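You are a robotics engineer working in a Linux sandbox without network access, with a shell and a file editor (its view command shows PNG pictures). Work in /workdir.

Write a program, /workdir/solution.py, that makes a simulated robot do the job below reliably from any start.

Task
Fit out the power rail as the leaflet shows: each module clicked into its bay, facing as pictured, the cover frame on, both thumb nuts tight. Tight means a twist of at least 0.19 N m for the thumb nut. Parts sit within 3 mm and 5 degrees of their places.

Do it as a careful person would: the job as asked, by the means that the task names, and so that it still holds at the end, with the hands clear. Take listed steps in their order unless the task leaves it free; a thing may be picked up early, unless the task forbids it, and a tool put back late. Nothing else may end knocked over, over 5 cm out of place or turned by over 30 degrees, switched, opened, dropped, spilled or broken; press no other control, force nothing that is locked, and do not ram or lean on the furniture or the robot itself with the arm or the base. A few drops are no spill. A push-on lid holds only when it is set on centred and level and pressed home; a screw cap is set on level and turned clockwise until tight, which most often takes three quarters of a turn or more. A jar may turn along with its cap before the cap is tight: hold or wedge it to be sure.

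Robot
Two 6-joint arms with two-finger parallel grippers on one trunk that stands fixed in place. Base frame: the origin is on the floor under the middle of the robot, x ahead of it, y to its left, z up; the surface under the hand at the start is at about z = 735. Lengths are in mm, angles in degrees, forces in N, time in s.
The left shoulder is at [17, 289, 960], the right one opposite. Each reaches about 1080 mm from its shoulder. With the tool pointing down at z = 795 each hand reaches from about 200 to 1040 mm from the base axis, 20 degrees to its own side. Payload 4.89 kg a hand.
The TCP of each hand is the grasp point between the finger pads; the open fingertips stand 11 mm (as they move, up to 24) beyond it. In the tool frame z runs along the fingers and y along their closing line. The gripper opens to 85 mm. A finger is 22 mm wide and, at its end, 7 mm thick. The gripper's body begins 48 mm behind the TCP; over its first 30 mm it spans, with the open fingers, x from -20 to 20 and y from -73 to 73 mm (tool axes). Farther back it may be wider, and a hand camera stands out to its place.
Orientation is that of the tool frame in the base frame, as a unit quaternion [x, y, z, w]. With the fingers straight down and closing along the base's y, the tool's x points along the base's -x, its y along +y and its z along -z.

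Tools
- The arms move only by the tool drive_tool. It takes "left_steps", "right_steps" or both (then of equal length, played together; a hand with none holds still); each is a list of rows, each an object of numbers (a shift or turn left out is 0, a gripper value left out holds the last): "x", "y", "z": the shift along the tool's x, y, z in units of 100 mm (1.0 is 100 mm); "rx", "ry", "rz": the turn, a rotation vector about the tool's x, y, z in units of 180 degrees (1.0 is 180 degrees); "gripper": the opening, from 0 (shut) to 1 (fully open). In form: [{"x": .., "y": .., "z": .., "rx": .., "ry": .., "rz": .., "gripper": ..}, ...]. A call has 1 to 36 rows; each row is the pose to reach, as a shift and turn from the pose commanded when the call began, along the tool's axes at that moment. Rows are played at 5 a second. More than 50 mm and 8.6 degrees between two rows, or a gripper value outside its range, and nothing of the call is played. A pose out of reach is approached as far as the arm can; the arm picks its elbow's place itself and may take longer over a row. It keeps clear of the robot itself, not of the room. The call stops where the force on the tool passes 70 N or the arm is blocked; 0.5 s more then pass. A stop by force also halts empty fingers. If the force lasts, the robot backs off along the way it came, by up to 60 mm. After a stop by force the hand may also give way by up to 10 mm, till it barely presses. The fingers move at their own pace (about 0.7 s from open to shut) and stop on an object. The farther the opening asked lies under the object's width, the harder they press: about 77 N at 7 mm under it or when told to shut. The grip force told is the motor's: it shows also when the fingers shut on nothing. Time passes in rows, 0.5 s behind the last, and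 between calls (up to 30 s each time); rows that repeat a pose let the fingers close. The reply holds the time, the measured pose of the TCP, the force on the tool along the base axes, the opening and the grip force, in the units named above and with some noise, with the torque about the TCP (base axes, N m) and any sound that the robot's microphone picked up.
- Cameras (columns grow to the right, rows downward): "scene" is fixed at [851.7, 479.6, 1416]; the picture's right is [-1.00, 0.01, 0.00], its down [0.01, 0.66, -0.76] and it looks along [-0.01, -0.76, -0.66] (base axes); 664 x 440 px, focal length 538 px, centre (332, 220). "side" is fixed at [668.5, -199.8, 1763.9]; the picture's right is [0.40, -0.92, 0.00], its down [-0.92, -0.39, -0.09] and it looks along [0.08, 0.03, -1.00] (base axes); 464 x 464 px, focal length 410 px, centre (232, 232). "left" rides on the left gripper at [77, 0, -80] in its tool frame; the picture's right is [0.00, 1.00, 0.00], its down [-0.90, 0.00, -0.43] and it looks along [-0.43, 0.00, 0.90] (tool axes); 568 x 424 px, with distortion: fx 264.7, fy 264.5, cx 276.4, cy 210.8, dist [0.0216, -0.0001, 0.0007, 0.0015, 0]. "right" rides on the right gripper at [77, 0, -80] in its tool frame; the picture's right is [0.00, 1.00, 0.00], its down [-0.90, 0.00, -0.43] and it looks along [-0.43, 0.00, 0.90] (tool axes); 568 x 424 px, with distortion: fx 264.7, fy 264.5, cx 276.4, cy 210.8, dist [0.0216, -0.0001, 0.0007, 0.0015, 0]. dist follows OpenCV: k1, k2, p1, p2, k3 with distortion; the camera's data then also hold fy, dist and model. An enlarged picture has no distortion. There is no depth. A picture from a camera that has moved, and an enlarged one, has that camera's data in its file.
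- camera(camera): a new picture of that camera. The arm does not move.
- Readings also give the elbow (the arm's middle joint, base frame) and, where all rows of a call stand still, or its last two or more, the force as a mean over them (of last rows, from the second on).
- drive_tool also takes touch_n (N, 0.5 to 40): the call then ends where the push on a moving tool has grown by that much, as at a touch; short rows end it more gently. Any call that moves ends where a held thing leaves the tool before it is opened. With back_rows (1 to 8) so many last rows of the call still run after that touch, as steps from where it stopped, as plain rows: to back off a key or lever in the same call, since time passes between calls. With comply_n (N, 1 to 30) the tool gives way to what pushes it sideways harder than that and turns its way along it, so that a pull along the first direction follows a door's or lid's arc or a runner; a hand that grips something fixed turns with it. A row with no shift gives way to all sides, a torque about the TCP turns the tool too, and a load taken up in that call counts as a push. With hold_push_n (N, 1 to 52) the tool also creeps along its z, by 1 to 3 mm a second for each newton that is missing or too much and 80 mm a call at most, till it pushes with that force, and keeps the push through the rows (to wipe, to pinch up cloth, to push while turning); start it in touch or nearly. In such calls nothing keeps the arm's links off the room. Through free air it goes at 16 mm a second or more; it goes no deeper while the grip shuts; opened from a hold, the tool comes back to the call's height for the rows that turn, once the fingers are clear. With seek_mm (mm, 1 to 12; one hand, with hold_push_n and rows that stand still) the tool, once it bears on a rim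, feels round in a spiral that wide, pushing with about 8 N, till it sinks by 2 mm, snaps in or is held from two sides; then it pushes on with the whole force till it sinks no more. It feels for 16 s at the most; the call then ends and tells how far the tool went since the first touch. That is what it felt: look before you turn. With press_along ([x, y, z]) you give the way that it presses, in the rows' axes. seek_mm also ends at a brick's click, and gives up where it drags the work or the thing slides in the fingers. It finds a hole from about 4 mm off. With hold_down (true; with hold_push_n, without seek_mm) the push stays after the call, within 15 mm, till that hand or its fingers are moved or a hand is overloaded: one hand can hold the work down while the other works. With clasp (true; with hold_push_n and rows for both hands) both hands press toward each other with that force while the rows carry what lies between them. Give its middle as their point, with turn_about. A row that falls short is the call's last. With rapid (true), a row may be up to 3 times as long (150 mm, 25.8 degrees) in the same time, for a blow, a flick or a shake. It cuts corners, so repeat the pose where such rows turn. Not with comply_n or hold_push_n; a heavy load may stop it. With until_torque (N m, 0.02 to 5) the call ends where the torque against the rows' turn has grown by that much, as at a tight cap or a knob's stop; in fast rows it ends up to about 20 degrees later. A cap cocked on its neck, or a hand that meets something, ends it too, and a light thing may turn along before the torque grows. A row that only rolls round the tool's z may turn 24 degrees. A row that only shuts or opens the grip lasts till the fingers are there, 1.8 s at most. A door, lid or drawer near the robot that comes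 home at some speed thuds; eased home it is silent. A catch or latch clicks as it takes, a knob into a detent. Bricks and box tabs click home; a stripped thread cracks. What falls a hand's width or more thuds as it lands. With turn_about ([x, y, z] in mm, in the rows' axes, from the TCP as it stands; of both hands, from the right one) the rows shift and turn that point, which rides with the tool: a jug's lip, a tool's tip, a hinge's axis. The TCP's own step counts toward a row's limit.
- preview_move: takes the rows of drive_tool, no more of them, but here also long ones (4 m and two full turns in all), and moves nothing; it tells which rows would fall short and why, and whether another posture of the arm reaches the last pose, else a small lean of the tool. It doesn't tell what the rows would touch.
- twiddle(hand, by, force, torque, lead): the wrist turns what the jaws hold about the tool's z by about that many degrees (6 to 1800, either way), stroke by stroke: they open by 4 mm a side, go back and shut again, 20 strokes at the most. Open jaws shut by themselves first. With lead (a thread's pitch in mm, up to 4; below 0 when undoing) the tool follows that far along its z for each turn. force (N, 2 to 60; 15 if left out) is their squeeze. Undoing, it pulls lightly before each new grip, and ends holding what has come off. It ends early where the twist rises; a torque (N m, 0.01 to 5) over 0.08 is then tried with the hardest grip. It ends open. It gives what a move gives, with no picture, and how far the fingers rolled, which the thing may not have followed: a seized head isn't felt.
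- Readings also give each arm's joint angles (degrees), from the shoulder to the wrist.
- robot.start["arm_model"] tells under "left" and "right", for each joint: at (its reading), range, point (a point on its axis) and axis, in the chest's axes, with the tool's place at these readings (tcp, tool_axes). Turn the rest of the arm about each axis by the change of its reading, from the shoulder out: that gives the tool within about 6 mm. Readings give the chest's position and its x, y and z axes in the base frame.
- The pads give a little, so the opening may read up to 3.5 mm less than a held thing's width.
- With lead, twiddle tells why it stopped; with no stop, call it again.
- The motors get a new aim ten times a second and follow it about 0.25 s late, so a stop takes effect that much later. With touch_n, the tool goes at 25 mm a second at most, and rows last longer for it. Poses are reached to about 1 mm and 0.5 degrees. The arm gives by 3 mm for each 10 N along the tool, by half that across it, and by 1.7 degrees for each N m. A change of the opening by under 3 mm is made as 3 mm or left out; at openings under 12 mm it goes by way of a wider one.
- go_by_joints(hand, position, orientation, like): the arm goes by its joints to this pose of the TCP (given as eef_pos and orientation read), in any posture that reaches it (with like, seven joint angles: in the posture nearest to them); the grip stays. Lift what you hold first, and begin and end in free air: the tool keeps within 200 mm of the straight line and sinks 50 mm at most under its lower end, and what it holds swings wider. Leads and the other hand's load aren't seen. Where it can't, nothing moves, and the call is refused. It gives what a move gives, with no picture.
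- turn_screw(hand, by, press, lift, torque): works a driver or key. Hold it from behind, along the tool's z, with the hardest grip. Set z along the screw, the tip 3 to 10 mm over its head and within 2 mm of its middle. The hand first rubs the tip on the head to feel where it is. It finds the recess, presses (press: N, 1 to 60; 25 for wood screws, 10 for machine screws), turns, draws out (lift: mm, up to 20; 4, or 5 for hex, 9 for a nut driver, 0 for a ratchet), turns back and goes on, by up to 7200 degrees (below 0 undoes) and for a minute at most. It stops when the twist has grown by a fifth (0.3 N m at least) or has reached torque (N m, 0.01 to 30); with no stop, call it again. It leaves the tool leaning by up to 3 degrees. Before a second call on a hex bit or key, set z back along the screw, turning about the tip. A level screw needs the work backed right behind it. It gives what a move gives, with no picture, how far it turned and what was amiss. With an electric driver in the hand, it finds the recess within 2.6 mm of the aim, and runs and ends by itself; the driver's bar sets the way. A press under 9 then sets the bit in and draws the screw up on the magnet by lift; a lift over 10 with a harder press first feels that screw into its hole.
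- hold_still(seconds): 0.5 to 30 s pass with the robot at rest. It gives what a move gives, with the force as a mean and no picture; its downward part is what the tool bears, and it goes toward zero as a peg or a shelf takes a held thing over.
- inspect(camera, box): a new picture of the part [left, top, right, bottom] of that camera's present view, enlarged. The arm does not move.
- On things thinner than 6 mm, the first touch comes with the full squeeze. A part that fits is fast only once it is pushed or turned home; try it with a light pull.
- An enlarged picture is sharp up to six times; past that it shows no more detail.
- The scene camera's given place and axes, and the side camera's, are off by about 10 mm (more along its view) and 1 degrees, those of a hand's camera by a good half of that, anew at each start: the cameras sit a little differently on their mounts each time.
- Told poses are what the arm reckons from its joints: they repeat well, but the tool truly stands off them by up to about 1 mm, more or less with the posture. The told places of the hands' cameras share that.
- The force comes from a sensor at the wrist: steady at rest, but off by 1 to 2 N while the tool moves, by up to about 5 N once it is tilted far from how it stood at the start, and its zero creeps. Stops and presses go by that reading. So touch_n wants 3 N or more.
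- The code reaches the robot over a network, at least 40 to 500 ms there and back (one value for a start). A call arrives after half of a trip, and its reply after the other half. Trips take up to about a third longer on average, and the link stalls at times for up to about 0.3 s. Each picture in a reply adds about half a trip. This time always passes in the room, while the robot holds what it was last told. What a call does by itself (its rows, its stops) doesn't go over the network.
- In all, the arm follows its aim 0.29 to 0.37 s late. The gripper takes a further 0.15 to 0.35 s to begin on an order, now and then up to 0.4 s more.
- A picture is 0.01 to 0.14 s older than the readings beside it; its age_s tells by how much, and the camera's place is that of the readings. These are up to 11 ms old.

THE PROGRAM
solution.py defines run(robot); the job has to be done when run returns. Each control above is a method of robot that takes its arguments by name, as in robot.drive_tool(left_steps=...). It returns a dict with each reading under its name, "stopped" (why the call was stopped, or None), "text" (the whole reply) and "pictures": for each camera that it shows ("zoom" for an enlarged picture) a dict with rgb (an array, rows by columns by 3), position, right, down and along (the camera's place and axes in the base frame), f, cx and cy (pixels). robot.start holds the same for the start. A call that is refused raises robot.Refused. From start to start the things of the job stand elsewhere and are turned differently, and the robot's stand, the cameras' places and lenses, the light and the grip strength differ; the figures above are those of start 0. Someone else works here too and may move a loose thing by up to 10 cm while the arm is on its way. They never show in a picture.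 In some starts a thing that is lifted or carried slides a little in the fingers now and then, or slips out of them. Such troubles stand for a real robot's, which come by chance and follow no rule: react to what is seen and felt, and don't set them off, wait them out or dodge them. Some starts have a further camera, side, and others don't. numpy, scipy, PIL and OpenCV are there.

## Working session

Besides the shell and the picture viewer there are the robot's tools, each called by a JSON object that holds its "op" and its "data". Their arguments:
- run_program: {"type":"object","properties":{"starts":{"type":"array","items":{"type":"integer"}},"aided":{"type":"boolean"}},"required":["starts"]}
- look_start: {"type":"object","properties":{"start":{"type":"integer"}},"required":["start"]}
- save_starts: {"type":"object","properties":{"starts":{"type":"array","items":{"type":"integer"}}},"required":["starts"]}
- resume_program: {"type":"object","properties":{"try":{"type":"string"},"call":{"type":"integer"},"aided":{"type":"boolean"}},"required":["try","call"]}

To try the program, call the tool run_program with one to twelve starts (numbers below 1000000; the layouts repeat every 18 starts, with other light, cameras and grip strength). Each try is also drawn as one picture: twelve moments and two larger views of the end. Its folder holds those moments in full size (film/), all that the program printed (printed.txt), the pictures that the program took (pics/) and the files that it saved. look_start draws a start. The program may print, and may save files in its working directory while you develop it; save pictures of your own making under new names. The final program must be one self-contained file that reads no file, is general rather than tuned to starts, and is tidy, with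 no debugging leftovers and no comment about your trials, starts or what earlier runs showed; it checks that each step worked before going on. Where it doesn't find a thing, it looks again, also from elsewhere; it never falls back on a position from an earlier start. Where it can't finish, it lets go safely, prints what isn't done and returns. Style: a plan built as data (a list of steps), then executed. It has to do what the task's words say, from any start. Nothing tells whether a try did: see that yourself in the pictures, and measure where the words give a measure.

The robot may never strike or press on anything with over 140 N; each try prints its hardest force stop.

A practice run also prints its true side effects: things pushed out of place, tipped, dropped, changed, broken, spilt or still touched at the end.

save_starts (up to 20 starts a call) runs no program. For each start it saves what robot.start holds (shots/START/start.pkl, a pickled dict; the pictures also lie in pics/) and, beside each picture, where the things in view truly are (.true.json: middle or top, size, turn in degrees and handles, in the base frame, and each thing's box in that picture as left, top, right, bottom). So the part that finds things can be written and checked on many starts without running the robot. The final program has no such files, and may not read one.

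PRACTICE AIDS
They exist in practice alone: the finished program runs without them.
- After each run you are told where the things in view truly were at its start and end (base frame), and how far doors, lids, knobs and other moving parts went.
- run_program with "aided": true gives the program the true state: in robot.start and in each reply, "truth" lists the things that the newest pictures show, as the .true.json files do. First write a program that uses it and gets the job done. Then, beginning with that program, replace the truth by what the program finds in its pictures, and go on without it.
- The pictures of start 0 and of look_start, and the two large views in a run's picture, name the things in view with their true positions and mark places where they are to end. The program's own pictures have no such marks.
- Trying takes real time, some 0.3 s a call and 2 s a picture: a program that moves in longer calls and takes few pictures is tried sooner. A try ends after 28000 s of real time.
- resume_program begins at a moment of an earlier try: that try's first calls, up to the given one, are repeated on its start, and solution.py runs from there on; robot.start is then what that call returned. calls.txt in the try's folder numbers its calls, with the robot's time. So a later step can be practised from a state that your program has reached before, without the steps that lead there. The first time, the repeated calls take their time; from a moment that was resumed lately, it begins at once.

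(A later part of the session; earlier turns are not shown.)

{"op": "run_program", "data": {"starts": [0,2,3,4,5,9,10,13,14,15,16,12], "aided": true}}

```text
start 0: the program ran to its end; ended at 111 s after 55 calls; force stops 0; side effects: none; picture: runs/009_start0/film.png
truly, at the start (base frame, mm): power rail middle [923.0, -165.0, 772.0], turned -90.0 degrees; cover frame middle [1033.0, -165.0, 750.0], turned -90.0 degrees; red switch module middle [667.0, -238.0, 754.0], turned -70.0 degrees; white outlet module middle [811.0, -27.0, 762.0], turned -96.0 degrees; white outlet module middle [975.0, -420.0, 762.0], turned -81.0 degrees; blue charger module middle [734.0, -380.0, 759.0], turned -125.0 degrees; yellow network module middle [865.0, 81.0, 762.0], turned -1.0 degrees; green video module middle [750.0, 61.0, 762.0], turned 108.0 degrees; thumb nut middle [757.0, -159.0, 751.0], turned 2.0 degrees; thumb nut middle [814.0, -486.0, 743.0], turned -24.0 degrees; red porch middle [788.0, 162.0, 761.0], turned -90.0 degrees; mast middle [783.0, 233.0, 768.0], turned 0.0 degrees; green roof middle [866.0, 152.0, 748.0], turned -90.0 degrees; site sign middle [818.0, 295.0, 762.0], turned -90.0 degrees; white roof middle [856.0, 233.0, 748.0], turned -90.0 degrees; model tree middle [818.0, 365.0, 769.0], turned -90.0 degrees
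truly, at the end (base frame, mm): power rail middle [923.0, -165.0, 772.0], turned -90.0 degrees; cover frame middle [1033.0, -165.0, 750.0], turned -90.0 degrees; red switch module middle [667.0, -238.0, 754.0], turned -70.0 degrees; white outlet module middle [811.0, -27.0, 762.0], turned -96.0 degrees; white outlet module middle [975.0, -420.0, 762.0], turned -81.0 degrees; blue charger module middle [734.0, -380.0, 759.0], turned -125.0 degrees; yellow network module middle [865.0, 81.0, 762.0], turned -1.0 degrees; green video module middle [750.0, 61.0, 762.0], turned 108.0 degrees; thumb nut middle [757.0, -159.0, 751.0], turned 2.0 degrees; thumb nut middle [814.0, -486.0, 743.0], turned -24.0 degrees; beige work board middle [918.0, -165.0, 739.0], turned -90.0 degrees; power rail leaflet middle [1189.0, -165.0, 868.0], turned -90.0 degrees; green roof middle [866.0, 152.0, 748.0], turned -90.0 degrees; red porch middle [788.0, 162.0, 761.0], turned -90.0 degrees; orange bridge storey middle [1003.0, 150.0, 753.0], turned 0.0 degrees; white roof middle [856.0, 233.0, 748.0], turned -90.0 degrees
desk 0.33545405 [ 590. -600.] 0.0 right
rail [0.81, 0.7, 0.68] [ 930. -165.] 90.0
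0.8945454545454545
0 0.99 [ 926.9 -163.6  759. ] 89.82 [-0.5 -0.8  3.2] [0.52 0.16 0.1 ]
70 0.99 [ 923.6 -164.6  759.1] 89.68 [-1.5 -4.6  2. ] [0.29 0.16 0.23]
140 0.97 [ 923.2 -164.8  759.1] 90.01 [-1.9 -5.3  1.8] [ 0.22  0.24 -0.09]
-70 0.97 [ 923.2 -164.9  759.4] 90.03 [-2.1 -5.1  1.5] [ 0.22  0.24 -0.1 ]
-140 0.96 [ 923.2 -164.8  759.6] 89.99 [-2.  -5.1  1.5] [ 0.21  0.25 -0.06]
0 0.99 [ 918.8 -166.1  759.6] 89.22 [-1.   0.  -0.4] [-0.18  0.27  0.07]
70 0.98 [ 918.8 -164.8  759.5] 89.97 [-1.7 -0.1 -0.2] [-0.53  0.38 -0.61]
140 0.99 [ 922.5 -164.3  759.6] 90.03 [-3.  -1.2  1.7] [-0.64 -0.13 -0.72]
-70 0.99 [ 922.9 -164.6  759.4] 89.93 [-2.1 -1.2  2.2] [-0.55 -0.36 -0.66]
-140 0.99 [ 922.9 -164.6  759.2] 89.93 [-1.8 -0.7  2.7] [-0.42 -0.43 -0.67]
time 110.7 real 212.46212673187256 cpu 7.376579585

start 2: the program ran to its end; ended at 115 s after 55 calls; force stops 0; side effects: none; picture: runs/009_start2/film.png
truly, at the start (base frame, mm): power rail middle [923.0, -165.0, 772.0], turned -90.0 degrees; cover frame middle [1033.0, -165.0, 750.0], turned -90.0 degrees; red switch module middle [770.0, -162.0, 762.0], turned 82.0 degrees; white outlet module middle [843.0, 68.0, 762.0], turned 138.0 degrees; white outlet module middle [922.0, -403.0, 762.0], turned 99.0 degrees; blue charger module middle [883.0, -517.0, 754.0], turned 171.0 degrees; yellow network module middle [728.0, -78.0, 758.0], turned -169.0 degrees; green video module middle [817.0, -375.0, 762.0], turned 33.0 degrees; thumb nut middle [664.0, -53.0, 743.0], turned -34.0 degrees; thumb nut middle [977.0, -496.0, 743.0], turned -159.0 degrees; red porch middle [788.0, 162.0, 761.0], turned -90.0 degrees; mast middle [783.0, 233.0, 768.0], turned 0.0 degrees; green roof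 middle [866.0, 152.0, 748.0], turned -90.0 degrees; site sign middle [818.0, 295.0, 762.0], turned -90.0 degrees; white roof middle [856.0, 233.0, 748.0], turned -90.0 degrees
truly, at the end (base frame, mm): power rail middle [923.0, -165.0, 772.0], turned -90.0 degrees; cover frame middle [1033.0, -165.0, 750.0], turned -90.0 degrees; red switch module middle [770.0, -162.0, 762.0], turned 82.0 degrees; white outlet module middle [843.0, 68.0, 762.0], turned 138.0 degrees; white outlet module middle [922.0, -403.0, 762.0], turned 99.0 degrees; blue charger module middle [883.0, -517.0, 754.0], turned 171.0 degrees; yellow network module middle [728.0, -78.0, 758.0], turned -169.0 degrees; green video module middle [817.0, -375.0, 762.0], turned 33.0 degrees; thumb nut middle [664.0, -53.0, 743.0], turned -34.0 degrees; thumb nut middle [977.0, -496.0, 743.0], turned -159.0 degrees; beige work board middle [918.0, -165.0, 739.0], turned -90.0 degrees; power rail leaflet middle [1192.0, -140.0, 868.0], turned -91.0 degrees; green roof middle [866.0, 152.0, 748.0], turned -90.0 degrees; red porch middle [788.0, 162.0, 761.0], turned -90.0 degrees; orange bridge storey middle [1003.0, 150.0, 753.0], turned 0.0 degrees; white roof middle [856.0, 233.0, 748.0], turned -90.0 degrees
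desk 0.39693195 [ 580. -610.] 0.0 right
rail [0.77, 0.66, 0.66] [ 917.5 -167.5] 90.0
0.7963636363636364
0 0.97 [ 918.7 -166.4  758.8] 90.02 [ 0.   1.4 -3.1] [0.33 0.1  0.05]
70 0.96 [ 923.4 -166.2  758.8] 90.09 [-0.1  4.3 -1. ] [-0.01  0.16  0.02]
140 0.97 [ 923.3 -165.9  758.8] 89.91 [ 0.8  4.2 -1.1] [-0.02  0.03  0.16]
-70 0.97 [ 923.4 -165.9  758.9] 89.93 [ 0.9  4.2 -1. ] [-0.05 -0.02  0.14]
-140 0.99 [ 923.4 -165.9  759.1] 90.0 [ 0.7  4.8 -1.1] [0.06 0.03 0.05]
0 0.99 [ 923.2 -160.8  759.1] 90.25 [ 0.4 -0.8  0.2] [-0.29  0.96  0.15]
70 0.99 [ 921.2 -160.9  759.1] 90.15 [-0.9 -0.9 -0.9] [-0.42  1.73  0.31]
140 0.99 [ 923.4 -163.7  759.1] 90.17 [-0.7 -4.6  0.1] [-0.49  1.37  0.24]
-70 0.99 [ 923.5 -163.8  759. ] 90.05 [ 0.8 -4.2  0.4] [-0.36  1.02  0.31]
-140 0.99 [ 923.  -163.8  758.9] 89.97 [ 1.7 -4.   0.6] [-0.33  0.91  0.39]
time 114.1 real 228.63837933540344 cpu 7.129086701

start 3: the program ran to its end; ended at 127 s after 55 calls; force stops 0; side effects: none; picture: runs/009_start3/film.png
truly, at the start (base frame, mm): power rail middle [923.0, -215.0, 772.0], turned -90.0 degrees; cover frame middle [1007.0, -156.0, 750.0], turned 90.0 degrees; red switch module middle [826.0, -166.0, 762.0], turned -17.0 degrees; white outlet module middle [739.0, -124.0, 760.0], turned -53.0 degrees; white outlet module middle [682.0, -308.0, 754.0], turned -39.0 degrees; blue charger module middle [736.0, -426.0, 760.0], turned 166.0 degrees; yellow network module middle [829.0, -33.0, 762.0], turned 83.0 degrees; green video module middle [703.0, -230.0, 754.0], turned -70.0 degrees; thumb nut middle [771.0, -16.0, 751.0], turned -160.0 degrees; thumb nut middle [936.0, -552.0, 743.0], turned 168.0 degrees; red porch middle [788.0, 112.0, 761.0], turned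 -90.0 degrees; mast middle [783.0, 183.0, 768.0], turned 0.0 degrees; site sign middle [818.0, 245.0, 762.0], turned -90.0 degrees; model tree middle [818.0, 315.0, 769.0], turned -90.0 degrees
truly, at the end (base frame, mm): power rail middle [923.0, -215.0, 772.0], turned -90.0 degrees; cover frame middle [1007.0, -156.0, 750.0], turned 90.0 degrees; red switch module middle [826.0, -166.0, 762.0], turned -17.0 degrees; white outlet module middle [739.0, -124.0, 760.0], turned -53.0 degrees; white outlet module middle [682.0, -308.0, 754.0], turned -39.0 degrees; blue charger module middle [736.0, -426.0, 760.0], turned 166.0 degrees; yellow network module middle [829.0, -33.0, 762.0], turned 83.0 degrees; green video module middle [703.0, -230.0, 754.0], turned -70.0 degrees; thumb nut middle [771.0, -16.0, 751.0], turned -160.0 degrees; thumb nut middle [936.0, -552.0, 743.0], turned 168.0 degrees; beige work board middle [918.0, -215.0, 739.0], turned -90.0 degrees; power rail leaflet middle [1193.0, -231.0, 868.0], turned -89.0 degrees; green roof middle [866.0, 102.0, 748.0], turned -90.0 degrees; red porch middle [788.0, 112.0, 761.0], turned -90.0 degrees; orange bridge storey middle [1003.0, 100.0, 753.0], turned 0.0 degrees; white roof middle [856.0, 183.0, 748.0], turned -90.0 degrees
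desk 0.41059357 [ 600. -650.] 1.5000000000000002 right
rail [0.47, 0.46, 0.46] [ 923.62911609 -211.37807258] 90.0
0.5108695652173914
0 0.98 [ 934.7 -211.7  758.9] 90.01 [  0.6   8.1 -19.6] [0.29 0.28 0.15]
70 0.74 [ 926.2 -209.5  758.9] 90.04 [  2.4   2.8 -23.5] [0.83 0.34 0.13]
140 0.63 [ 925.7 -210.6  758.9] 89.5 [  1.9   0.7 -23.9] [0.45 0.18 0.6 ]
-70 0.97 [ 923.  -214.8  758.9] 89.92 [ -1.7  -1.8 -24.5] [0.44 0.08 0.23]
-140 0.96 [ 923.  -214.8  758.9] 90.01 [ -2.4  -2.2 -24.3] [0.34 0.23 0.18]
0 0.98 [ 916.8 -216.9  759. ] 90.17 [ 3.9  0.2 11.2] [-0.59  0.77  0.26]
70 0.99 [ 917.7 -216.2  759. ] 90.2 [ 2.3 -0.1 11.6] [-0.68  0.93  0.25]
140 0.99 [ 922.8 -214.4  758.9] 90.17 [-1.3 -0.2 14.2] [-0.81  0.6   0.25]
-70 0.98 [ 922.8 -214.9  758.8] 90.05 [ 0.2 -0.  14.1] [-0.64  0.27  0.36]
-140 0.99 [ 922.9 -215.   758.7] 90.0 [ 0.3  0.1 14.4] [-0.59  0.24  0.39]
time 126.3 real 229.3066382408142 cpu 7.352298416

start 4: the program ran to its end; ended at 102 s after 55 calls; force stops 0; side effects: none; picture: runs/009_start4/film.png
truly, at the start (base frame, mm): power rail middle [923.0, -265.0, 772.0], turned -90.0 degrees; cover frame middle [1033.0, -265.0, 750.0], turned -90.0 degrees; red switch module middle [831.0, -253.0, 762.0], turned 11.0 degrees; white outlet module middle [796.0, -30.0, 762.0], turned 35.0 degrees; white outlet module middle [928.0, -562.0, 754.0], turned -127.0 degrees; blue charger module middle [668.0, -200.0, 754.0], turned -97.0 degrees; yellow network module middle [737.0, -236.0, 760.0], turned 129.0 degrees; green video module middle [990.0, -30.0, 762.0], turned -29.0 degrees; thumb nut middle [673.0, -141.0, 743.0], turned 72.0 degrees; thumb nut middle [724.0, -479.0, 743.0], turned -78.0 degrees; red porch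 middle [788.0, 62.0, 761.0], turned -90.0 degrees; mast middle [783.0, 133.0, 768.0], turned 0.0 degrees; site sign middle [818.0, 195.0, 762.0], turned -90.0 degrees; model tree middle [818.0, 265.0, 769.0], turned -90.0 degrees; white roof middle [856.0, 133.0, 748.0], turned -90.0 degrees; green roof middle [866.0, 52.0, 748.0], turned -90.0 degrees
truly, at the end (base frame, mm): power rail middle [923.0, -265.0, 772.0], turned -90.0 degrees; cover frame middle [1033.0, -265.0, 750.0], turned -90.0 degrees; red switch module middle [831.0, -253.0, 762.0], turned 11.0 degrees; white outlet module middle [796.0, -30.0, 762.0], turned 35.0 degrees; white outlet module middle [928.0, -562.0, 754.0], turned -127.0 degrees; blue charger module middle [668.0, -200.0, 754.0], turned -97.0 degrees; yellow network module middle [737.0, -236.0, 760.0], turned 129.0 degrees; green video module middle [990.0, -30.0, 762.0], turned -29.0 degrees; thumb nut middle [673.0, -141.0, 743.0], turned 72.0 degrees; thumb nut middle [724.0, -479.0, 743.0], turned -78.0 degrees; beige work board middle [918.0, -265.0, 739.0], turned -90.0 degrees; red porch middle [788.0, 62.0, 761.0], turned -90.0 degrees; green roof middle [866.0, 52.0, 748.0], turned -90.0 degrees; orange bridge storey middle [1003.0, 50.0, 753.0], turned 0.0 degrees; power rail leaflet middle [1189.0, -265.0, 868.0], turned -90.0 degrees; white roof middle [856.0, 133.0, 748.0], turned -90.0 degrees
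desk 0.31822598 [ 600. -700.] 1.5000000000000002 right
rail [0.81, 0.69, 0.68] [ 923.49823135 -256.37978595] 90.0
0.8822463768115942
0 0.99 [ 920.9 -256.7  759.1] 89.95 [-0.1 -1.7  4.9] [ 0.36 -0.13 -0.05]
70 0.8 [ 926.7 -260.9  759.1] 89.86 [-3.8  2.2  7.6] [ 0.02 -0.24  0.04]
140 0.7 [ 927.7 -263.9  759. ] 91.96 [-10.1   3.2   8. ] [ 0.02  0.6  -1.92]
-70 0.71 [ 927.8 -264.   759. ] 91.96 [-10.7   3.4   7.9] [ 0.09  0.72 -1.95]
-140 0.68 [ 924.8 -263.5  759.1] 92.33 [-13.5   0.3   6.6] [-0.12  0.83 -2.25]
0 0.99 [ 918.7 -269.9  759.1] 90.46 [3.  0.3 6.7] [ 0.02  0.33 -0.06]
70 0.95 [ 922.1 -264.5  759.1] 90.09 [2.3 6.  9. ] [ 0.08 -0.19  0.24]
140 0.96 [ 922.  -264.5  759.1] 90.09 [2.4 6.  8.9] [ 0.1  -0.18  0.24]
-70 0.97 [ 922.3 -264.2  759.1] 90.14 [2.  6.1 9.1] [ 0.06 -0.13  0.2 ]
-140 0.96 [ 922.1 -264.2  759.1] 89.93 [1.5 6.3 9.2] [ 0.12 -0.    0.46]
time 101.9 real 210.3189902305603 cpu 7.000024515

start 5: the program ran to its end; ended at 127 s after 55 calls; force stops 0; side effects: none; picture: runs/009_start5/film.png
truly, at the start (base frame, mm): power rail middle [920.0, -107.0, 772.0], turned 87.0 degrees; cover frame middle [1033.0, -165.0, 750.0], turned -90.0 degrees; red switch module middle [722.0, -434.0, 758.0], turned -8.0 degrees; white outlet module middle [798.0, 78.0, 762.0], turned -1.0 degrees; white outlet module middle [819.0, -184.0, 762.0], turned -114.0 degrees; blue charger module middle [822.0, -255.0, 762.0], turned 11.0 degrees; yellow network module middle [701.0, -134.0, 754.0], turned -162.0 degrees; green video module middle [808.0, -66.0, 762.0], turned -61.0 degrees; thumb nut middle [648.0, 44.0, 743.0], turned -135.0 degrees; thumb nut middle [897.0, -382.0, 751.0], turned 165.0 degrees; red porch middle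 [788.0, 162.0, 761.0], turned -90.0 degrees; mast middle [783.0, 233.0, 768.0], turned 0.0 degrees; site sign middle [818.0, 295.0, 762.0], turned -90.0 degrees; green roof middle [866.0, 152.0, 748.0], turned -90.0 degrees; white roof middle [856.0, 233.0, 748.0], turned -90.0 degrees
truly, at the end (base frame, mm): power rail middle [920.0, -107.0, 772.0], turned 87.0 degrees; cover frame middle [1033.0, -165.0, 750.0], turned -90.0 degrees; red switch module middle [722.0, -434.0, 758.0], turned -8.0 degrees; white outlet module middle [798.0, 78.0, 762.0], turned -1.0 degrees; white outlet module middle [819.0, -184.0, 762.0], turned -114.0 degrees; blue charger module middle [822.0, -255.0, 762.0], turned 11.0 degrees; yellow network module middle [701.0, -134.0, 754.0], turned -162.0 degrees; green video module middle [808.0, -66.0, 762.0], turned -61.0 degrees; thumb nut middle [648.0, 44.0, 743.0], turned -135.0 degrees; thumb nut middle [897.0, -382.0, 751.0], turned 165.0 degrees; beige work board middle [918.0, -165.0, 739.0], turned -90.0 degrees; power rail leaflet middle [1189.0, -165.0, 868.0], turned -90.0 degrees; green roof middle [866.0, 152.0, 748.0], turned -90.0 degrees; orange bridge storey middle [1003.0, 150.0, 753.0], turned 0.0 degrees; red porch middle [788.0, 162.0, 761.0], turned -90.0 degrees; white roof middle [856.0, 233.0, 748.0], turned -90.0 degrees
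desk 0.4056525 [ 610. -600.] 1.5000000000000002 right
rail [0.75, 0.67, 0.63] [924.43018452 -96.59667357] 87.0
0.718978102189781
0 0.89 [927.  -98.1 758.9] 87.42 [ 0.  -0.1 -1.3] [ 0.18 -0.46 -0.19]
70 0.59 [ 928.2 -104.3  758.9] 87.17 [-2.1  5.9 -4.9] [ 0.92 -0.92  0.07]
140 0.49 [ 928.5 -104.2  758.9] 86.66 [-2.8  7.7 -4.7] [ 1.28 -0.76  0.58]
-70 0.56 [ 927.9 -104.3  758.9] 87.66 [-3.2  6.8 -5.3] [ 1.19 -0.7  -0.4 ]
-140 0.49 [ 927.3 -105.4  759. ] 86.81 [-1.5  5.6 -5.3] [ 1.07 -0.98  0.36]
0 0.4 [ 923.4 -107.8  759. ] 87.49 [ 2.3 -2.6  4.9] [0.01 0.16 0.1 ]
70 0.37 [ 934.8 -108.8  759. ] 87.38 [-2.1  1.8 12.1] [-0.21 -0.53  0.02]
140 0.39 [ 935.5 -109.   758.9] 89.99 [-8.4 -0.3 11.4] [-0.75  1.03 -2.18]
-70 0.38 [ 935.5 -108.8  758.9] 90.26 [-11.9  -0.8  12.5] [-0.96  1.87 -2.17]
-140 0.35 [ 935.1 -108.9  759. ] 90.32 [-12.3  -0.7  12.3] [-0.87  1.97 -2.02]
time 126.2 real 242.44742393493652 cpu 7.051393088

start 9: the program ran to its end; ended at 100 s after 55 calls; force stops 0; side effects: none; picture: runs/009_start9/film.png
truly, at the start (base frame, mm): power rail middle [909.0, -182.0, 772.0], turned -87.0 degrees; cover frame middle [1019.0, -176.0, 750.0], turned -87.0 degrees; red switch module middle [772.0, -118.0, 762.0], turned 32.0 degrees; white outlet module middle [791.0, -14.0, 762.0], turned -156.0 degrees; white outlet module middle [824.0, -444.0, 762.0], turned 179.0 degrees; blue charger module middle [919.0, -466.0, 758.0], turned -135.0 degrees; yellow network module middle [707.0, -32.0, 759.0], turned 49.0 degrees; green video module middle [800.0, -229.0, 762.0], turned 49.0 degrees; thumb nut middle [850.0, 63.0, 751.0], turned -124.0 degrees; thumb nut middle [741.0, -289.0, 751.0], turned 23.0 degrees; red porch middle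 [788.0, 162.0, 761.0], turned -90.0 degrees; mast middle [783.0, 233.0, 768.0], turned 0.0 degrees; site sign middle [818.0, 295.0, 762.0], turned -90.0 degrees; green roof middle [866.0, 152.0, 748.0], turned -90.0 degrees; white roof middle [856.0, 233.0, 748.0], turned -90.0 degrees; model tree middle [818.0, 365.0, 769.0], turned -90.0 degrees
truly, at the end (base frame, mm): power rail middle [909.0, -182.0, 772.0], turned -87.0 degrees; cover frame middle [1019.0, -176.0, 750.0], turned -87.0 degrees; red switch module middle [772.0, -118.0, 762.0], turned 32.0 degrees; white outlet module middle [791.0, -14.0, 762.0], turned -156.0 degrees; white outlet module middle [824.0, -444.0, 762.0], turned 179.0 degrees; blue charger module middle [919.0, -466.0, 758.0], turned -135.0 degrees; yellow network module middle [707.0, -32.0, 759.0], turned 49.0 degrees; green video module middle [800.0, -229.0, 762.0], turned 49.0 degrees; thumb nut middle [850.0, 63.0, 751.0], turned -124.0 degrees; thumb nut middle [741.0, -289.0, 751.0], turned 23.0 degrees; beige work board middle [904.0, -182.0, 739.0], turned -87.0 degrees; power rail leaflet middle [1189.0, -165.0, 868.0], turned -90.0 degrees; green roof middle [866.0, 152.0, 748.0], turned -90.0 degrees; red porch middle [788.0, 162.0, 761.0], turned -90.0 degrees; orange bridge storey middle [1003.0, 150.0, 753.0], turned 0.0 degrees; white roof middle [856.0, 233.0, 748.0], turned -90.0 degrees
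desk 0.29105684 [ 600. -600.] 1.5000000000000002 right
rail [0.58, 0.55, 0.51] [ 901.52948051 -176.96191379] 92.99999999999999
0.47176684881602915
0 0.98 [ 906.7 -176.6  758.9] 93.13 [ 0.   3.8 -9.1] [ 0.17 -0.18 -0.09]
70 0.99 [ 909.8 -181.7  758.9] 92.89 [-4.8  6.1 -7.7] [ 0.03 -0.25  0.14]
140 0.99 [ 909.8 -181.6  758.9] 92.82 [-4.8  6.  -8. ] [ 0.01 -0.24  0.19]
-70 0.99 [ 909.7 -181.5  758.9] 92.79 [-4.3  5.5 -7.7] [-0.09 -0.31  0.23]
-140 0.98 [ 909.7 -181.6  758.8] 92.79 [-4.3  5.7 -7.8] [-0.03 -0.31  0.23]
0 0.99 [ 911.5 -184.3  758.7] 92.41 [-3.2  0.3 -7.4] [-0.27  0.32  0.09]
70 0.98 [ 909.8 -184.4  758.7] 92.55 [-3.2  0.3 -8.4] [-0.4   0.67 -0.01]
140 0.99 [ 909.2 -181.2  758.7] 92.63 [-1.7  2.3 -7.9] [-0.64  0.26 -0.08]
-70 0.99 [ 909.4 -181.1  758.7] 92.59 [ 0.   2.9 -7.5] [-0.49 -0.18 -0.09]
-140 0.99 [ 909.6 -180.9  758.4] 92.7 [-0.1  2.8 -7.1] [-0.54 -0.19 -0.19]
time 99.8 real 201.7263355255127 cpu 7.448067998

start 10: the program ran to its end; ended at 124 s after 55 calls; force stops 0; side effects: none; picture: runs/009_start10/film.png
truly, at the start (base frame, mm): power rail middle [923.0, -215.0, 772.0], turned -90.0 degrees; cover frame middle [1016.0, -388.0, 750.0], turned 90.0 degrees; red switch module middle [849.0, -488.0, 760.0], turned 110.0 degrees; white outlet module middle [735.0, -101.0, 759.0], turned 95.0 degrees; white outlet module middle [686.0, -209.0, 754.0], turned -23.0 degrees; blue charger module middle [699.0, -326.0, 754.0], turned 28.0 degrees; yellow network module middle [721.0, 21.0, 758.0], turned 138.0 degrees; green video module middle [794.0, -6.0, 762.0], turned -76.0 degrees; thumb nut middle [984.0, 22.0, 751.0], turned 135.0 degrees; thumb nut middle [951.0, -502.0, 743.0], turned 117.0 degrees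; red porch middle [788.0, 112.0, 761.0], turned -90.0 degrees; mast middle [783.0, 183.0, 768.0], turned 0.0 degrees; beige work board middle [918.0, -215.0, 739.0], turned -90.0 degrees; site sign middle [818.0, 245.0, 762.0], turned -90.0 degrees; green roof middle [866.0, 102.0, 748.0], turned -90.0 degrees; white roof middle [856.0, 183.0, 748.0], turned -90.0 degrees
truly, at the end (base frame, mm): power rail middle [923.0, -215.0, 772.0], turned -90.0 degrees; cover frame middle [1016.0, -388.0, 750.0], turned 90.0 degrees; red switch module middle [849.0, -488.0, 760.0], turned 110.0 degrees; white outlet module middle [735.0, -101.0, 759.0], turned 95.0 degrees; white outlet module middle [686.0, -209.0, 754.0], turned -23.0 degrees; blue charger module middle [699.0, -326.0, 754.0], turned 28.0 degrees; yellow network module middle [721.0, 21.0, 758.0], turned 138.0 degrees; green video module middle [794.0, -6.0, 762.0], turned -76.0 degrees; thumb nut middle [984.0, 22.0, 751.0], turned 135.0 degrees; thumb nut middle [951.0, -502.0, 743.0], turned 117.0 degrees; beige work board middle [918.0, -215.0, 739.0], turned -90.0 degrees; power rail leaflet middle [1189.0, -215.0, 868.0], turned -90.0 degrees; green roof middle [866.0, 102.0, 748.0], turned -90.0 degrees; red porch middle [788.0, 112.0, 761.0], turned -90.0 degrees; orange bridge storey middle [1003.0, 100.0, 753.0], turned 0.0 degrees; white roof middle [856.0, 183.0, 748.0], turned -90.0 degrees
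desk 0.344867 [ 590. -650.] 0.0 right
rail [0.74, 0.64, 0.62] [ 927.5 -220. ] 90.0
0.7916666666666666
0 0.99 [ 925.5 -220.9  758.8] 89.89 [ 0.1  2.1 -4.2] [ 0.6  -0.24 -0.12]
70 0.94 [ 923.  -215.3  758.8] 90.24 [ 5.3  0.4 -5.5] [ 0.73 -0.14 -0.39]
140 0.94 [ 922.9 -214.9  758.8] 90.03 [ 6.  -1.8 -5.3] [ 0.22 -0.2  -0.25]
-70 0.95 [ 922.9 -214.9  758.8] 90.01 [ 6.5 -1.9 -5.1] [ 0.19 -0.28 -0.22]
-140 0.96 [ 923.  -214.8  758.8] 90.15 [ 5.7 -2.1 -5. ] [ 0.1  -0.12 -0.33]
0 0.99 [ 919.1 -212.9  758.9] 90.22 [ 0.5 -0.4  2.3] [ 0.27  0.26 -0.11]
70 0.99 [ 918.4 -213.5  758.9] 90.08 [ 0.7 -0.1  2. ] [0.42 0.39 0.02]
140 0.99 [ 922.6 -215.   758.9] 90.07 [-0.9 -2.7  3.9] [ 0.42 -0.03 -0.01]
-70 0.99 [ 922.8 -215.1  758.9] 90.05 [-0.2 -2.8  3.8] [ 0.43 -0.24  0.  ]
-140 0.99 [ 922.7 -215.2  758.9] 89.98 [-0.1 -2.6  4. ] [ 0.51 -0.26  0.05]
time 122.7 real 236.00599575042725 cpu 7.238989711

start 13: the program ran to its end; ended at 118 s after 55 calls; force stops 0; side effects: none; picture: runs/009_start13/film.png
truly, at the start (base frame, mm): power rail middle [896.0, -170.0, 772.0], turned -92.0 degrees; cover frame middle [1006.0, -174.0, 750.0], turned -92.0 degrees; red switch module middle [702.0, -191.0, 758.0], turned -4.0 degrees; white outlet module middle [706.0, 55.0, 758.0], turned 90.0 degrees; white outlet module middle [702.0, -394.0, 760.0], turned 54.0 degrees; blue charger module middle [785.0, -452.0, 758.0], turned 130.0 degrees; yellow network module middle [795.0, 24.0, 762.0], turned 174.0 degrees; green video module middle [688.0, -46.0, 754.0], turned -101.0 degrees; thumb nut middle [910.0, 57.0, 751.0], turned -2.0 degrees; thumb nut middle [863.0, -448.0, 743.0], turned -129.0 degrees; red porch middle [788.0, 162.0, 761.0], turned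 -90.0 degrees; mast middle [783.0, 233.0, 768.0], turned 0.0 degrees; green roof middle [866.0, 152.0, 748.0], turned -90.0 degrees; site sign middle [818.0, 295.0, 762.0], turned -90.0 degrees; white roof middle [856.0, 233.0, 748.0], turned -90.0 degrees; model tree middle [818.0, 365.0, 769.0], turned -90.0 degrees
truly, at the end (base frame, mm): power rail middle [896.0, -170.0, 772.0], turned -92.0 degrees; cover frame middle [1006.0, -174.0, 750.0], turned -92.0 degrees; red switch module middle [702.0, -191.0, 758.0], turned -4.0 degrees; white outlet module middle [706.0, 55.0, 758.0], turned 90.0 degrees; white outlet module middle [702.0, -394.0, 760.0], turned 54.0 degrees; blue charger module middle [785.0, -452.0, 758.0], turned 130.0 degrees; yellow network module middle [795.0, 24.0, 762.0], turned 174.0 degrees; green video module middle [688.0, -46.0, 754.0], turned -101.0 degrees; thumb nut middle [910.0, 57.0, 751.0], turned -2.0 degrees; thumb nut middle [863.0, -448.0, 743.0], turned -129.0 degrees; beige work board middle [891.0, -170.0, 739.0], turned -92.0 degrees; power rail leaflet middle [1187.0, -157.0, 868.0], turned -89.0 degrees; green roof middle [866.0, 152.0, 748.0], turned -90.0 degrees; red porch middle [788.0, 162.0, 761.0], turned -90.0 degrees; orange bridge storey middle [1003.0, 150.0, 753.0], turned 0.0 degrees; white roof middle [856.0, 233.0, 748.0], turned -90.0 degrees
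desk 0.3532713 [ 580. -600.] 0.0 right
rail [0.77, 0.66, 0.65] [ 895. -170.] 87.0
0.8840579710144928
0 0.99 [ 892.  -169.8  759.1] 87.83 [ 0.  -1.   2.9] [ 0.23 -0.29 -0.14]
70 0.99 [ 896.4 -169.9  759.1] 87.89 [-0.1  2.2  5. ] [ 0.04 -0.27 -0.18]
140 0.98 [ 896.4 -170.2  759.1] 88.17 [-0.8  2.3  4.9] [ 0.09 -0.19 -0.46]
-70 0.99 [ 896.3 -170.2  758.8] 88.14 [-0.5  2.3  5.3] [ 0.11 -0.23 -0.43]
-140 0.99 [ 896.2 -170.2  758.6] 87.96 [-0.   2.   5.4] [ 0.09 -0.31 -0.26]
0 0.99 [ 900.  -170.9  758.5] 88.01 [-3.   0.1 -7.9] [-0.18 -0.04  0.07]
70 0.99 [ 898.5 -171.5  758.5] 87.9 [-2.8 -0.1 -8.9] [-0.2   0.25  0.22]
140 0.99 [ 895.7 -171.6  758.6] 87.91 [ 0.7  0.3 -9.8] [-0.26  0.02  0.17]
-70 0.99 [ 895.6 -171.1  758.7] 88.04 [ 1.4  1.1 -9.8] [-0.19 -0.18  0.04]
-140 0.99 [ 895.9 -171.3  759. ] 87.96 [  1.    1.1 -10. ] [-0.11 -0.16  0.11]
time 117.1 real 226.62578749656677 cpu 7.074651959

start 14: the program ran to its end; ended at 112 s after 55 calls; force stops 0; side effects: none; picture: runs/009_start14/film.png
truly, at the start (base frame, mm): power rail middle [923.0, -165.0, 772.0], turned -90.0 degrees; cover frame middle [1033.0, -165.0, 750.0], turned -90.0 degrees; red switch module middle [730.0, -418.0, 759.0], turned 49.0 degrees; white outlet module middle [1021.0, 62.0, 762.0], turned 70.0 degrees; white outlet module middle [874.0, -394.0, 762.0], turned -97.0 degrees; blue charger module middle [967.0, -503.0, 754.0], turned -6.0 degrees; yellow network module middle [735.0, -124.0, 759.0], turned 97.0 degrees; green video module middle [694.0, -203.0, 754.0], turned -33.0 degrees; thumb nut middle [898.0, 74.0, 751.0], turned -148.0 degrees; thumb nut middle [816.0, -371.0, 751.0], turned 47.0 degrees; red porch middle [788.0, 162.0, 761.0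], turned -90.0 degrees; mast middle [783.0, 233.0, 768.0], turned 0.0 degrees; green roof middle [866.0, 152.0, 748.0], turned -90.0 degrees; site sign middle [818.0, 295.0, 762.0], turned -90.0 degrees; white roof middle [856.0, 233.0, 748.0], turned -90.0 degrees; model tree middle [818.0, 365.0, 769.0], turned -90.0 degrees
truly, at the end (base frame, mm): power rail middle [923.0, -165.0, 772.0], turned -90.0 degrees; cover frame middle [1033.0, -165.0, 750.0], turned -90.0 degrees; red switch module middle [730.0, -418.0, 759.0], turned 49.0 degrees; white outlet module middle [1021.0, 62.0, 762.0], turned 70.0 degrees; white outlet module middle [874.0, -394.0, 762.0], turned -97.0 degrees; blue charger module middle [967.0, -503.0, 754.0], turned -6.0 degrees; yellow network module middle [735.0, -124.0, 759.0], turned 97.0 degrees; green video module middle [694.0, -203.0, 754.0], turned -33.0 degrees; thumb nut middle [898.0, 74.0, 751.0], turned -148.0 degrees; thumb nut middle [816.0, -371.0, 751.0], turned 47.0 degrees; beige work board middle [918.0, -165.0, 739.0], turned -90.0 degrees; power rail leaflet middle [1189.0, -165.0, 868.0], turned -90.0 degrees; green roof middle [866.0, 152.0, 748.0], turned -90.0 degrees; red porch middle [788.0, 162.0, 761.0], turned -90.0 degrees; orange bridge storey middle [1003.0, 150.0, 753.0], turned 0.0 degrees; white roof middle [856.0, 233.0, 748.0], turned -90.0 degrees
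desk 0.30310676 [ 610. -600.] 1.5000000000000002 right
rail [0.75, 0.69, 0.67] [ 941.32287314 -168.6791754 ] 91.5
0.6875
0 0.99 [ 931.3 -171.3  759. ] 90.35 [-0.8 -2.3  7.4] [0.91 0.1  0.26]
70 0.85 [ 930.6 -172.5  759. ] 90.14 [-2.1 -2.5  7.2] [0.89 0.1  0.45]
140 0.65 [ 930.8 -172.2  759. ] 89.79 [-1.4 -3.   7.3] [ 0.73 -0.02  0.73]
-70 0.57 [ 930.3 -173.2  759.1] 88.7 [ 1.4 -4.5  7.3] [ 0.59 -0.35  1.74]
-140 0.53 [ 930.7 -171.8  759.1] 89.46 [-0.1 -2.8  7.2] [ 0.86 -0.26  1.01]
0 0.99 [ 922.2 -165.2  759.1] 90.36 [ 2.  -1.1  6.7] [-0.02  0.97  0.05]
70 0.99 [ 921.2 -166.4  759.1] 89.68 [ 2.2 -1.3  6. ] [0.18 1.26 0.7 ]
140 0.99 [ 922.9 -165.8  759.1] 89.66 [ 2.4 -1.4  7.1] [0.13 0.79 0.67]
-70 0.99 [ 922.9 -165.2  759.1] 89.8 [ 3.  -0.9  7.3] [0.14 0.57 0.51]
-140 0.99 [ 923.2 -165.   758.9] 89.89 [ 2.6 -0.5  7.6] [0.21 0.59 0.4 ]
time 111.4 real 226.23368167877197 cpu 7.21595929

start 15: the program ran to its end; ended at 94 s after 54 calls; force stops 0; side effects: none; picture: runs/009_start15/film.png
truly, at the start (base frame, mm): power rail middle [840.0, 465.0, 772.0], turned -45.0 degrees; cover frame middle [918.0, 543.0, 750.0], turned -45.0 degrees; red switch module middle [869.0, 260.0, 762.0], turned -71.0 degrees; white outlet module middle [626.0, 593.0, 762.0], turned -136.0 degrees; white outlet module middle [1067.0, 234.0, 754.0], turned 152.0 degrees; blue charger module middle [825.0, 134.0, 754.0], turned 173.0 degrees; yellow network module middle [653.0, 370.0, 758.0], turned -122.0 degrees; green video module middle [783.0, 396.0, 762.0], turned -151.0 degrees; thumb nut middle [693.0, 304.0, 743.0], turned -28.0 degrees; thumb nut middle [763.0, 219.0, 743.0], turned 125.0 degrees; red porch middle [513.0, 601.0, 761.0], turned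 -45.0 degrees; mast middle [460.0, 648.0, 768.0], turned 45.0 degrees; green roof middle [576.0, 649.0, 748.0], turned -45.0 degrees; white roof middle [511.0, 699.0, 748.0], turned -45.0 degrees; site sign middle [441.0, 716.0, 762.0], turned -45.0 degrees; model tree middle [391.0, 766.0, 769.0], turned -45.0 degrees
truly, at the end (base frame, mm): power rail middle [840.0, 465.0, 772.0], turned -45.0 degrees; cover frame middle [918.0, 543.0, 750.0], turned -45.0 degrees; red switch module middle [869.0, 260.0, 762.0], turned -71.0 degrees; white outlet module middle [626.0, 593.0, 762.0], turned -136.0 degrees; white outlet module middle [1067.0, 234.0, 754.0], turned 152.0 degrees; blue charger module middle [825.0, 134.0, 754.0], turned 173.0 degrees; yellow network module middle [653.0, 370.0, 758.0], turned -122.0 degrees; green video module middle [783.0, 396.0, 762.0], turned -151.0 degrees; thumb nut middle [693.0, 304.0, 743.0], turned -28.0 degrees; thumb nut middle [763.0, 219.0, 743.0], turned 125.0 degrees; beige work board middle [837.0, 462.0, 739.0], turned -45.0 degrees; red porch middle [513.0, 601.0, 761.0], turned -45.0 degrees; green roof middle [576.0, 649.0, 748.0], turned -45.0 degrees; mast middle [460.0, 648.0, 768.0], turned 45.0 degrees; orange bridge storey middle [674.0, 745.0, 753.0], turned 45.0 degrees
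desk 0.28193322 [910. -70.] 45.0 left
rail [0.76, 0.67, 0.65] [844.59262274 465.63338675] 135.0
0.8381818181818181
0 0.97 [837.6 460.7 759.1] 135.5 [-0.2 -0.7  4.4] [ 1.23 -0.08 -0.03]
70 0.95 [840.  464.8 759.1] 135.54 [0.7 2.7 6.6] [ 1.07  0.09 -0.05]
140 0.96 [839.9 465.5 759.1] 134.78 [2.5 2.8 6.8] [ 1.   -0.23  0.64]
-70 0.96 [839.8 465.5 759.1] 134.79 [2.8 2.3 7. ] [ 0.88 -0.27  0.62]
-140 0.97 [839.8 465.5 759.1] 134.8 [2.4 2.  7. ] [ 0.8  -0.17  0.67]
0 0.91 [843.2 462.6 759.1] 135.14 [ 0.9  2.1 -1.3] [-0.33  0.03 -0.14]
70 0.92 [839.1 465.3 759. ] 135.37 [ 4.7  0.7 -2.6] [-0.41  0.21 -0.25]
140 0.92 [839.5 466.1 759. ] 134.94 [ 6.8  1.3 -1.7] [-0.37 -0.13 -0.06]
-70 0.91 [838.9 466.  759. ] 134.98 [ 6.8 -0.2 -1.7] [-0.63 -0.05 -0.07]
-140 0.91 [838.9 465.9 759. ] 135.01 [ 6.7 -0.2 -1.9] [-0.61 -0.03 -0.06]
time 93.9 real 188.6256332397461 cpu 7.448075333

start 16: the program ran to its end; ended at 121 s after 55 calls; force stops 0; side effects: none; picture: runs/009_start16/film.png
truly, at the start (base frame, mm): power rail middle [923.0, -165.0, 772.0], turned -90.0 degrees; cover frame middle [1033.0, -165.0, 750.0], turned -90.0 degrees; red switch module middle [801.0, -104.0, 762.0], turned 69.0 degrees; white outlet module middle [850.0, 59.0, 762.0], turned 179.0 degrees; white outlet module middle [657.0, -199.0, 754.0], turned -169.0 degrees; blue charger module middle [999.0, -488.0, 754.0], turned 178.0 degrees; yellow network module middle [684.0, -46.0, 754.0], turned -98.0 degrees; green video module middle [996.0, 57.0, 762.0], turned -150.0 degrees; thumb nut middle [786.0, 46.0, 751.0], turned -22.0 degrees; thumb nut middle [734.0, -309.0, 747.0], turned 87.0 degrees; red porch middle [788.0, 162.0, 761.0], turned -90.0 degrees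; mast middle [783.0, 233.0, 768.0], turned 0.0 degrees; site sign middle [818.0, 295.0, 762.0], turned -90.0 degrees
truly, at the end (base frame, mm): power rail middle [923.0, -165.0, 772.0], turned -90.0 degrees; cover frame middle [1033.0, -165.0, 750.0], turned -90.0 degrees; red switch module middle [801.0, -104.0, 762.0], turned 69.0 degrees; white outlet module middle [850.0, 59.0, 762.0], turned 179.0 degrees; white outlet module middle [657.0, -199.0, 754.0], turned -169.0 degrees; blue charger module middle [999.0, -488.0, 754.0], turned 178.0 degrees; yellow network module middle [684.0, -46.0, 754.0], turned -98.0 degrees; green video module middle [996.0, 57.0, 762.0], turned -150.0 degrees; thumb nut middle [786.0, 46.0, 751.0], turned -22.0 degrees; thumb nut middle [734.0, -309.0, 747.0], turned 87.0 degrees; beige work board middle [918.0, -165.0, 739.0], turned -90.0 degrees; power rail leaflet middle [1189.0, -165.0, 868.0], turned -90.0 degrees; green roof middle [866.0, 152.0, 748.0], turned -90.0 degrees; red porch middle [788.0, 162.0, 761.0], turned -90.0 degrees; orange bridge storey middle [1003.0, 150.0, 753.0], turned 0.0 degrees; white roof middle [856.0, 233.0, 748.0], turned -90.0 degrees
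desk 0.42990717 [ 580. -590.] 0.0 right
rail [0.8, 0.7, 0.69] [ 917.5 -165. ] 90.0
0.8043478260869565
0 0.98 [ 911.9 -163.2  759. ] 89.97 [-0.2 -0.   2.5] [1.19 0.26 0.13]
70 0.92 [ 923.3 -165.   759.1] 89.95 [-2.6  7.5  7.5] [0.47 0.38 0.18]
140 0.94 [ 922.9 -164.9  759.1] 90.08 [-2.7  7.3  7.3] [0.49 0.46 0.04]
-70 0.95 [ 922.9 -164.8  759.1] 90.09 [-2.1  6.6  7.5] [0.3  0.36 0.05]
-140 0.96 [ 922.9 -164.9  759.1] 89.99 [-2.2  7.2  7.7] [0.49 0.36 0.12]
0 0.99 [ 915.6 -166.6  759.1] 89.95 [-0.3 -0.   2.1] [-0.19  0.69  0.08]
70 0.99 [ 914.9 -166.1  759.1] 90.01 [-1.   0.3  2. ] [-0.25  0.98  0.05]
140 0.99 [ 922.4 -165.   759.1] 89.99 [-5.6 -0.8  5.6] [-0.28  0.44  0.01]
-70 0.99 [ 922.5 -165.   759. ] 89.96 [-4.7 -0.4  5.8] [-0.17  0.19  0.  ]
-140 0.99 [ 922.3 -165.1  758.9] 89.92 [-4.3 -0.2  5.9] [-0.13  0.13  0.04]
time 120.1 real 227.09639048576355 cpu 7.129159206

start 12: the program ran to its end; ended at 108 s after 55 calls; force stops 0; side effects: none; picture: runs/009_start12/film.png
truly, at the start (base frame, mm): power rail middle [923.0, -165.0, 772.0], turned -90.0 degrees; cover frame middle [1027.0, -212.0, 750.0], turned -92.0 degrees; red switch module middle [838.0, -444.0, 758.0], turned 90.0 degrees; white outlet module middle [653.0, -45.0, 754.0], turned -100.0 degrees; white outlet module middle [814.0, 61.0, 762.0], turned -4.0 degrees; blue charger module middle [758.0, -417.0, 762.0], turned -162.0 degrees; yellow network module middle [833.0, -287.0, 762.0], turned 97.0 degrees; green video module middle [682.0, -290.0, 754.0], turned 41.0 degrees; thumb nut middle [755.0, 91.0, 751.0], turned -16.0 degrees; thumb nut middle [961.0, -489.0, 743.0], turned -49.0 degrees; red porch middle [788.0, 162.0, 761.0], turned -90.0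 degrees; mast middle [783.0, 233.0, 768.0], turned 0.0 degrees; site sign middle [818.0, 295.0, 762.0], turned -90.0 degrees; green roof middle [866.0, 152.0, 748.0], turned -90.0 degrees; white roof middle [856.0, 233.0, 748.0], turned -90.0 degrees; model tree middle [818.0, 365.0, 769.0], turned -90.0 degrees
truly, at the end (base frame, mm): power rail middle [923.0, -165.0, 772.0], turned -90.0 degrees; cover frame middle [1027.0, -212.0, 750.0], turned -92.0 degrees; red switch module middle [838.0, -444.0, 758.0], turned 90.0 degrees; white outlet module middle [653.0, -45.0, 754.0], turned -100.0 degrees; white outlet module middle [814.0, 61.0, 762.0], turned -4.0 degrees; blue charger module middle [758.0, -417.0, 762.0], turned -162.0 degrees; yellow network module middle [833.0, -287.0, 762.0], turned 97.0 degrees; green video module middle [682.0, -290.0, 754.0], turned 41.0 degrees; thumb nut middle [755.0, 91.0, 751.0], turned -16.0 degrees; thumb nut middle [961.0, -489.0, 743.0], turned -49.0 degrees; beige work board middle [918.0, -165.0, 739.0], turned -90.0 degrees; power rail leaflet middle [1189.0, -165.0, 868.0], turned -90.0 degrees; green roof middle [866.0, 152.0, 748.0], turned -90.0 degrees; red porch middle [788.0, 162.0, 761.0], turned -90.0 degrees; orange bridge storey middle [1003.0, 150.0, 753.0], turned 0.0 degrees; white roof middle [856.0, 233.0, 748.0], turned -90.0 degrees
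desk 0.37084484 [ 590. -600.] 0.0 right
rail [0.77, 0.68, 0.66] [ 917.5 -172.5] 90.0
0.894927536231884
0 0.99 [ 915.  -170.5  759.1] 90.22 [-0.5 -1.5  4.3] [0.24 0.3  0.17]
70 0.76 [ 919.7 -170.6  759.1] 90.18 [-1.1  1.3  6.7] [-0.11  0.41  0.2 ]
140 0.65 [ 920.3 -170.2  759.1] 89.58 [0.2 2.2 6.9] [-0.01  0.16  0.76]
-70 0.98 [ 923.  -164.7  759. ] 89.94 [4.9 4.3 8.3] [-0.11  0.4   0.43]
-140 0.98 [ 923.  -164.6  759. ] 89.98 [4.6 4.2 8.5] [-0.12  0.46  0.4 ]
0 1.0 [ 929.3 -160.8  758.9] 90.48 [ -4.   -0.5 -11.2] [-0.02 -0.12  0.04]
70 0.99 [ 928.3 -162.2  758.9] 89.83 [ -4.1  -0.6 -12.1] [0.19 0.18 0.64]
140 0.99 [ 921.5 -164.7  758.9] 89.86 [  3.3  -1.6 -14.8] [ 0.14 -0.02  0.59]
-70 0.99 [ 922.  -165.5  758.6] 89.64 [  3.4  -2.4 -14.3] [ 0.17 -0.02  0.8 ]
-140 0.99 [ 922.  -165.2  758.1] 89.79 [  3.2  -2.1 -13.7] [0.18 0.05 0.65]
time 107.4 real 206.41306900978088 cpu 7.144507737
```

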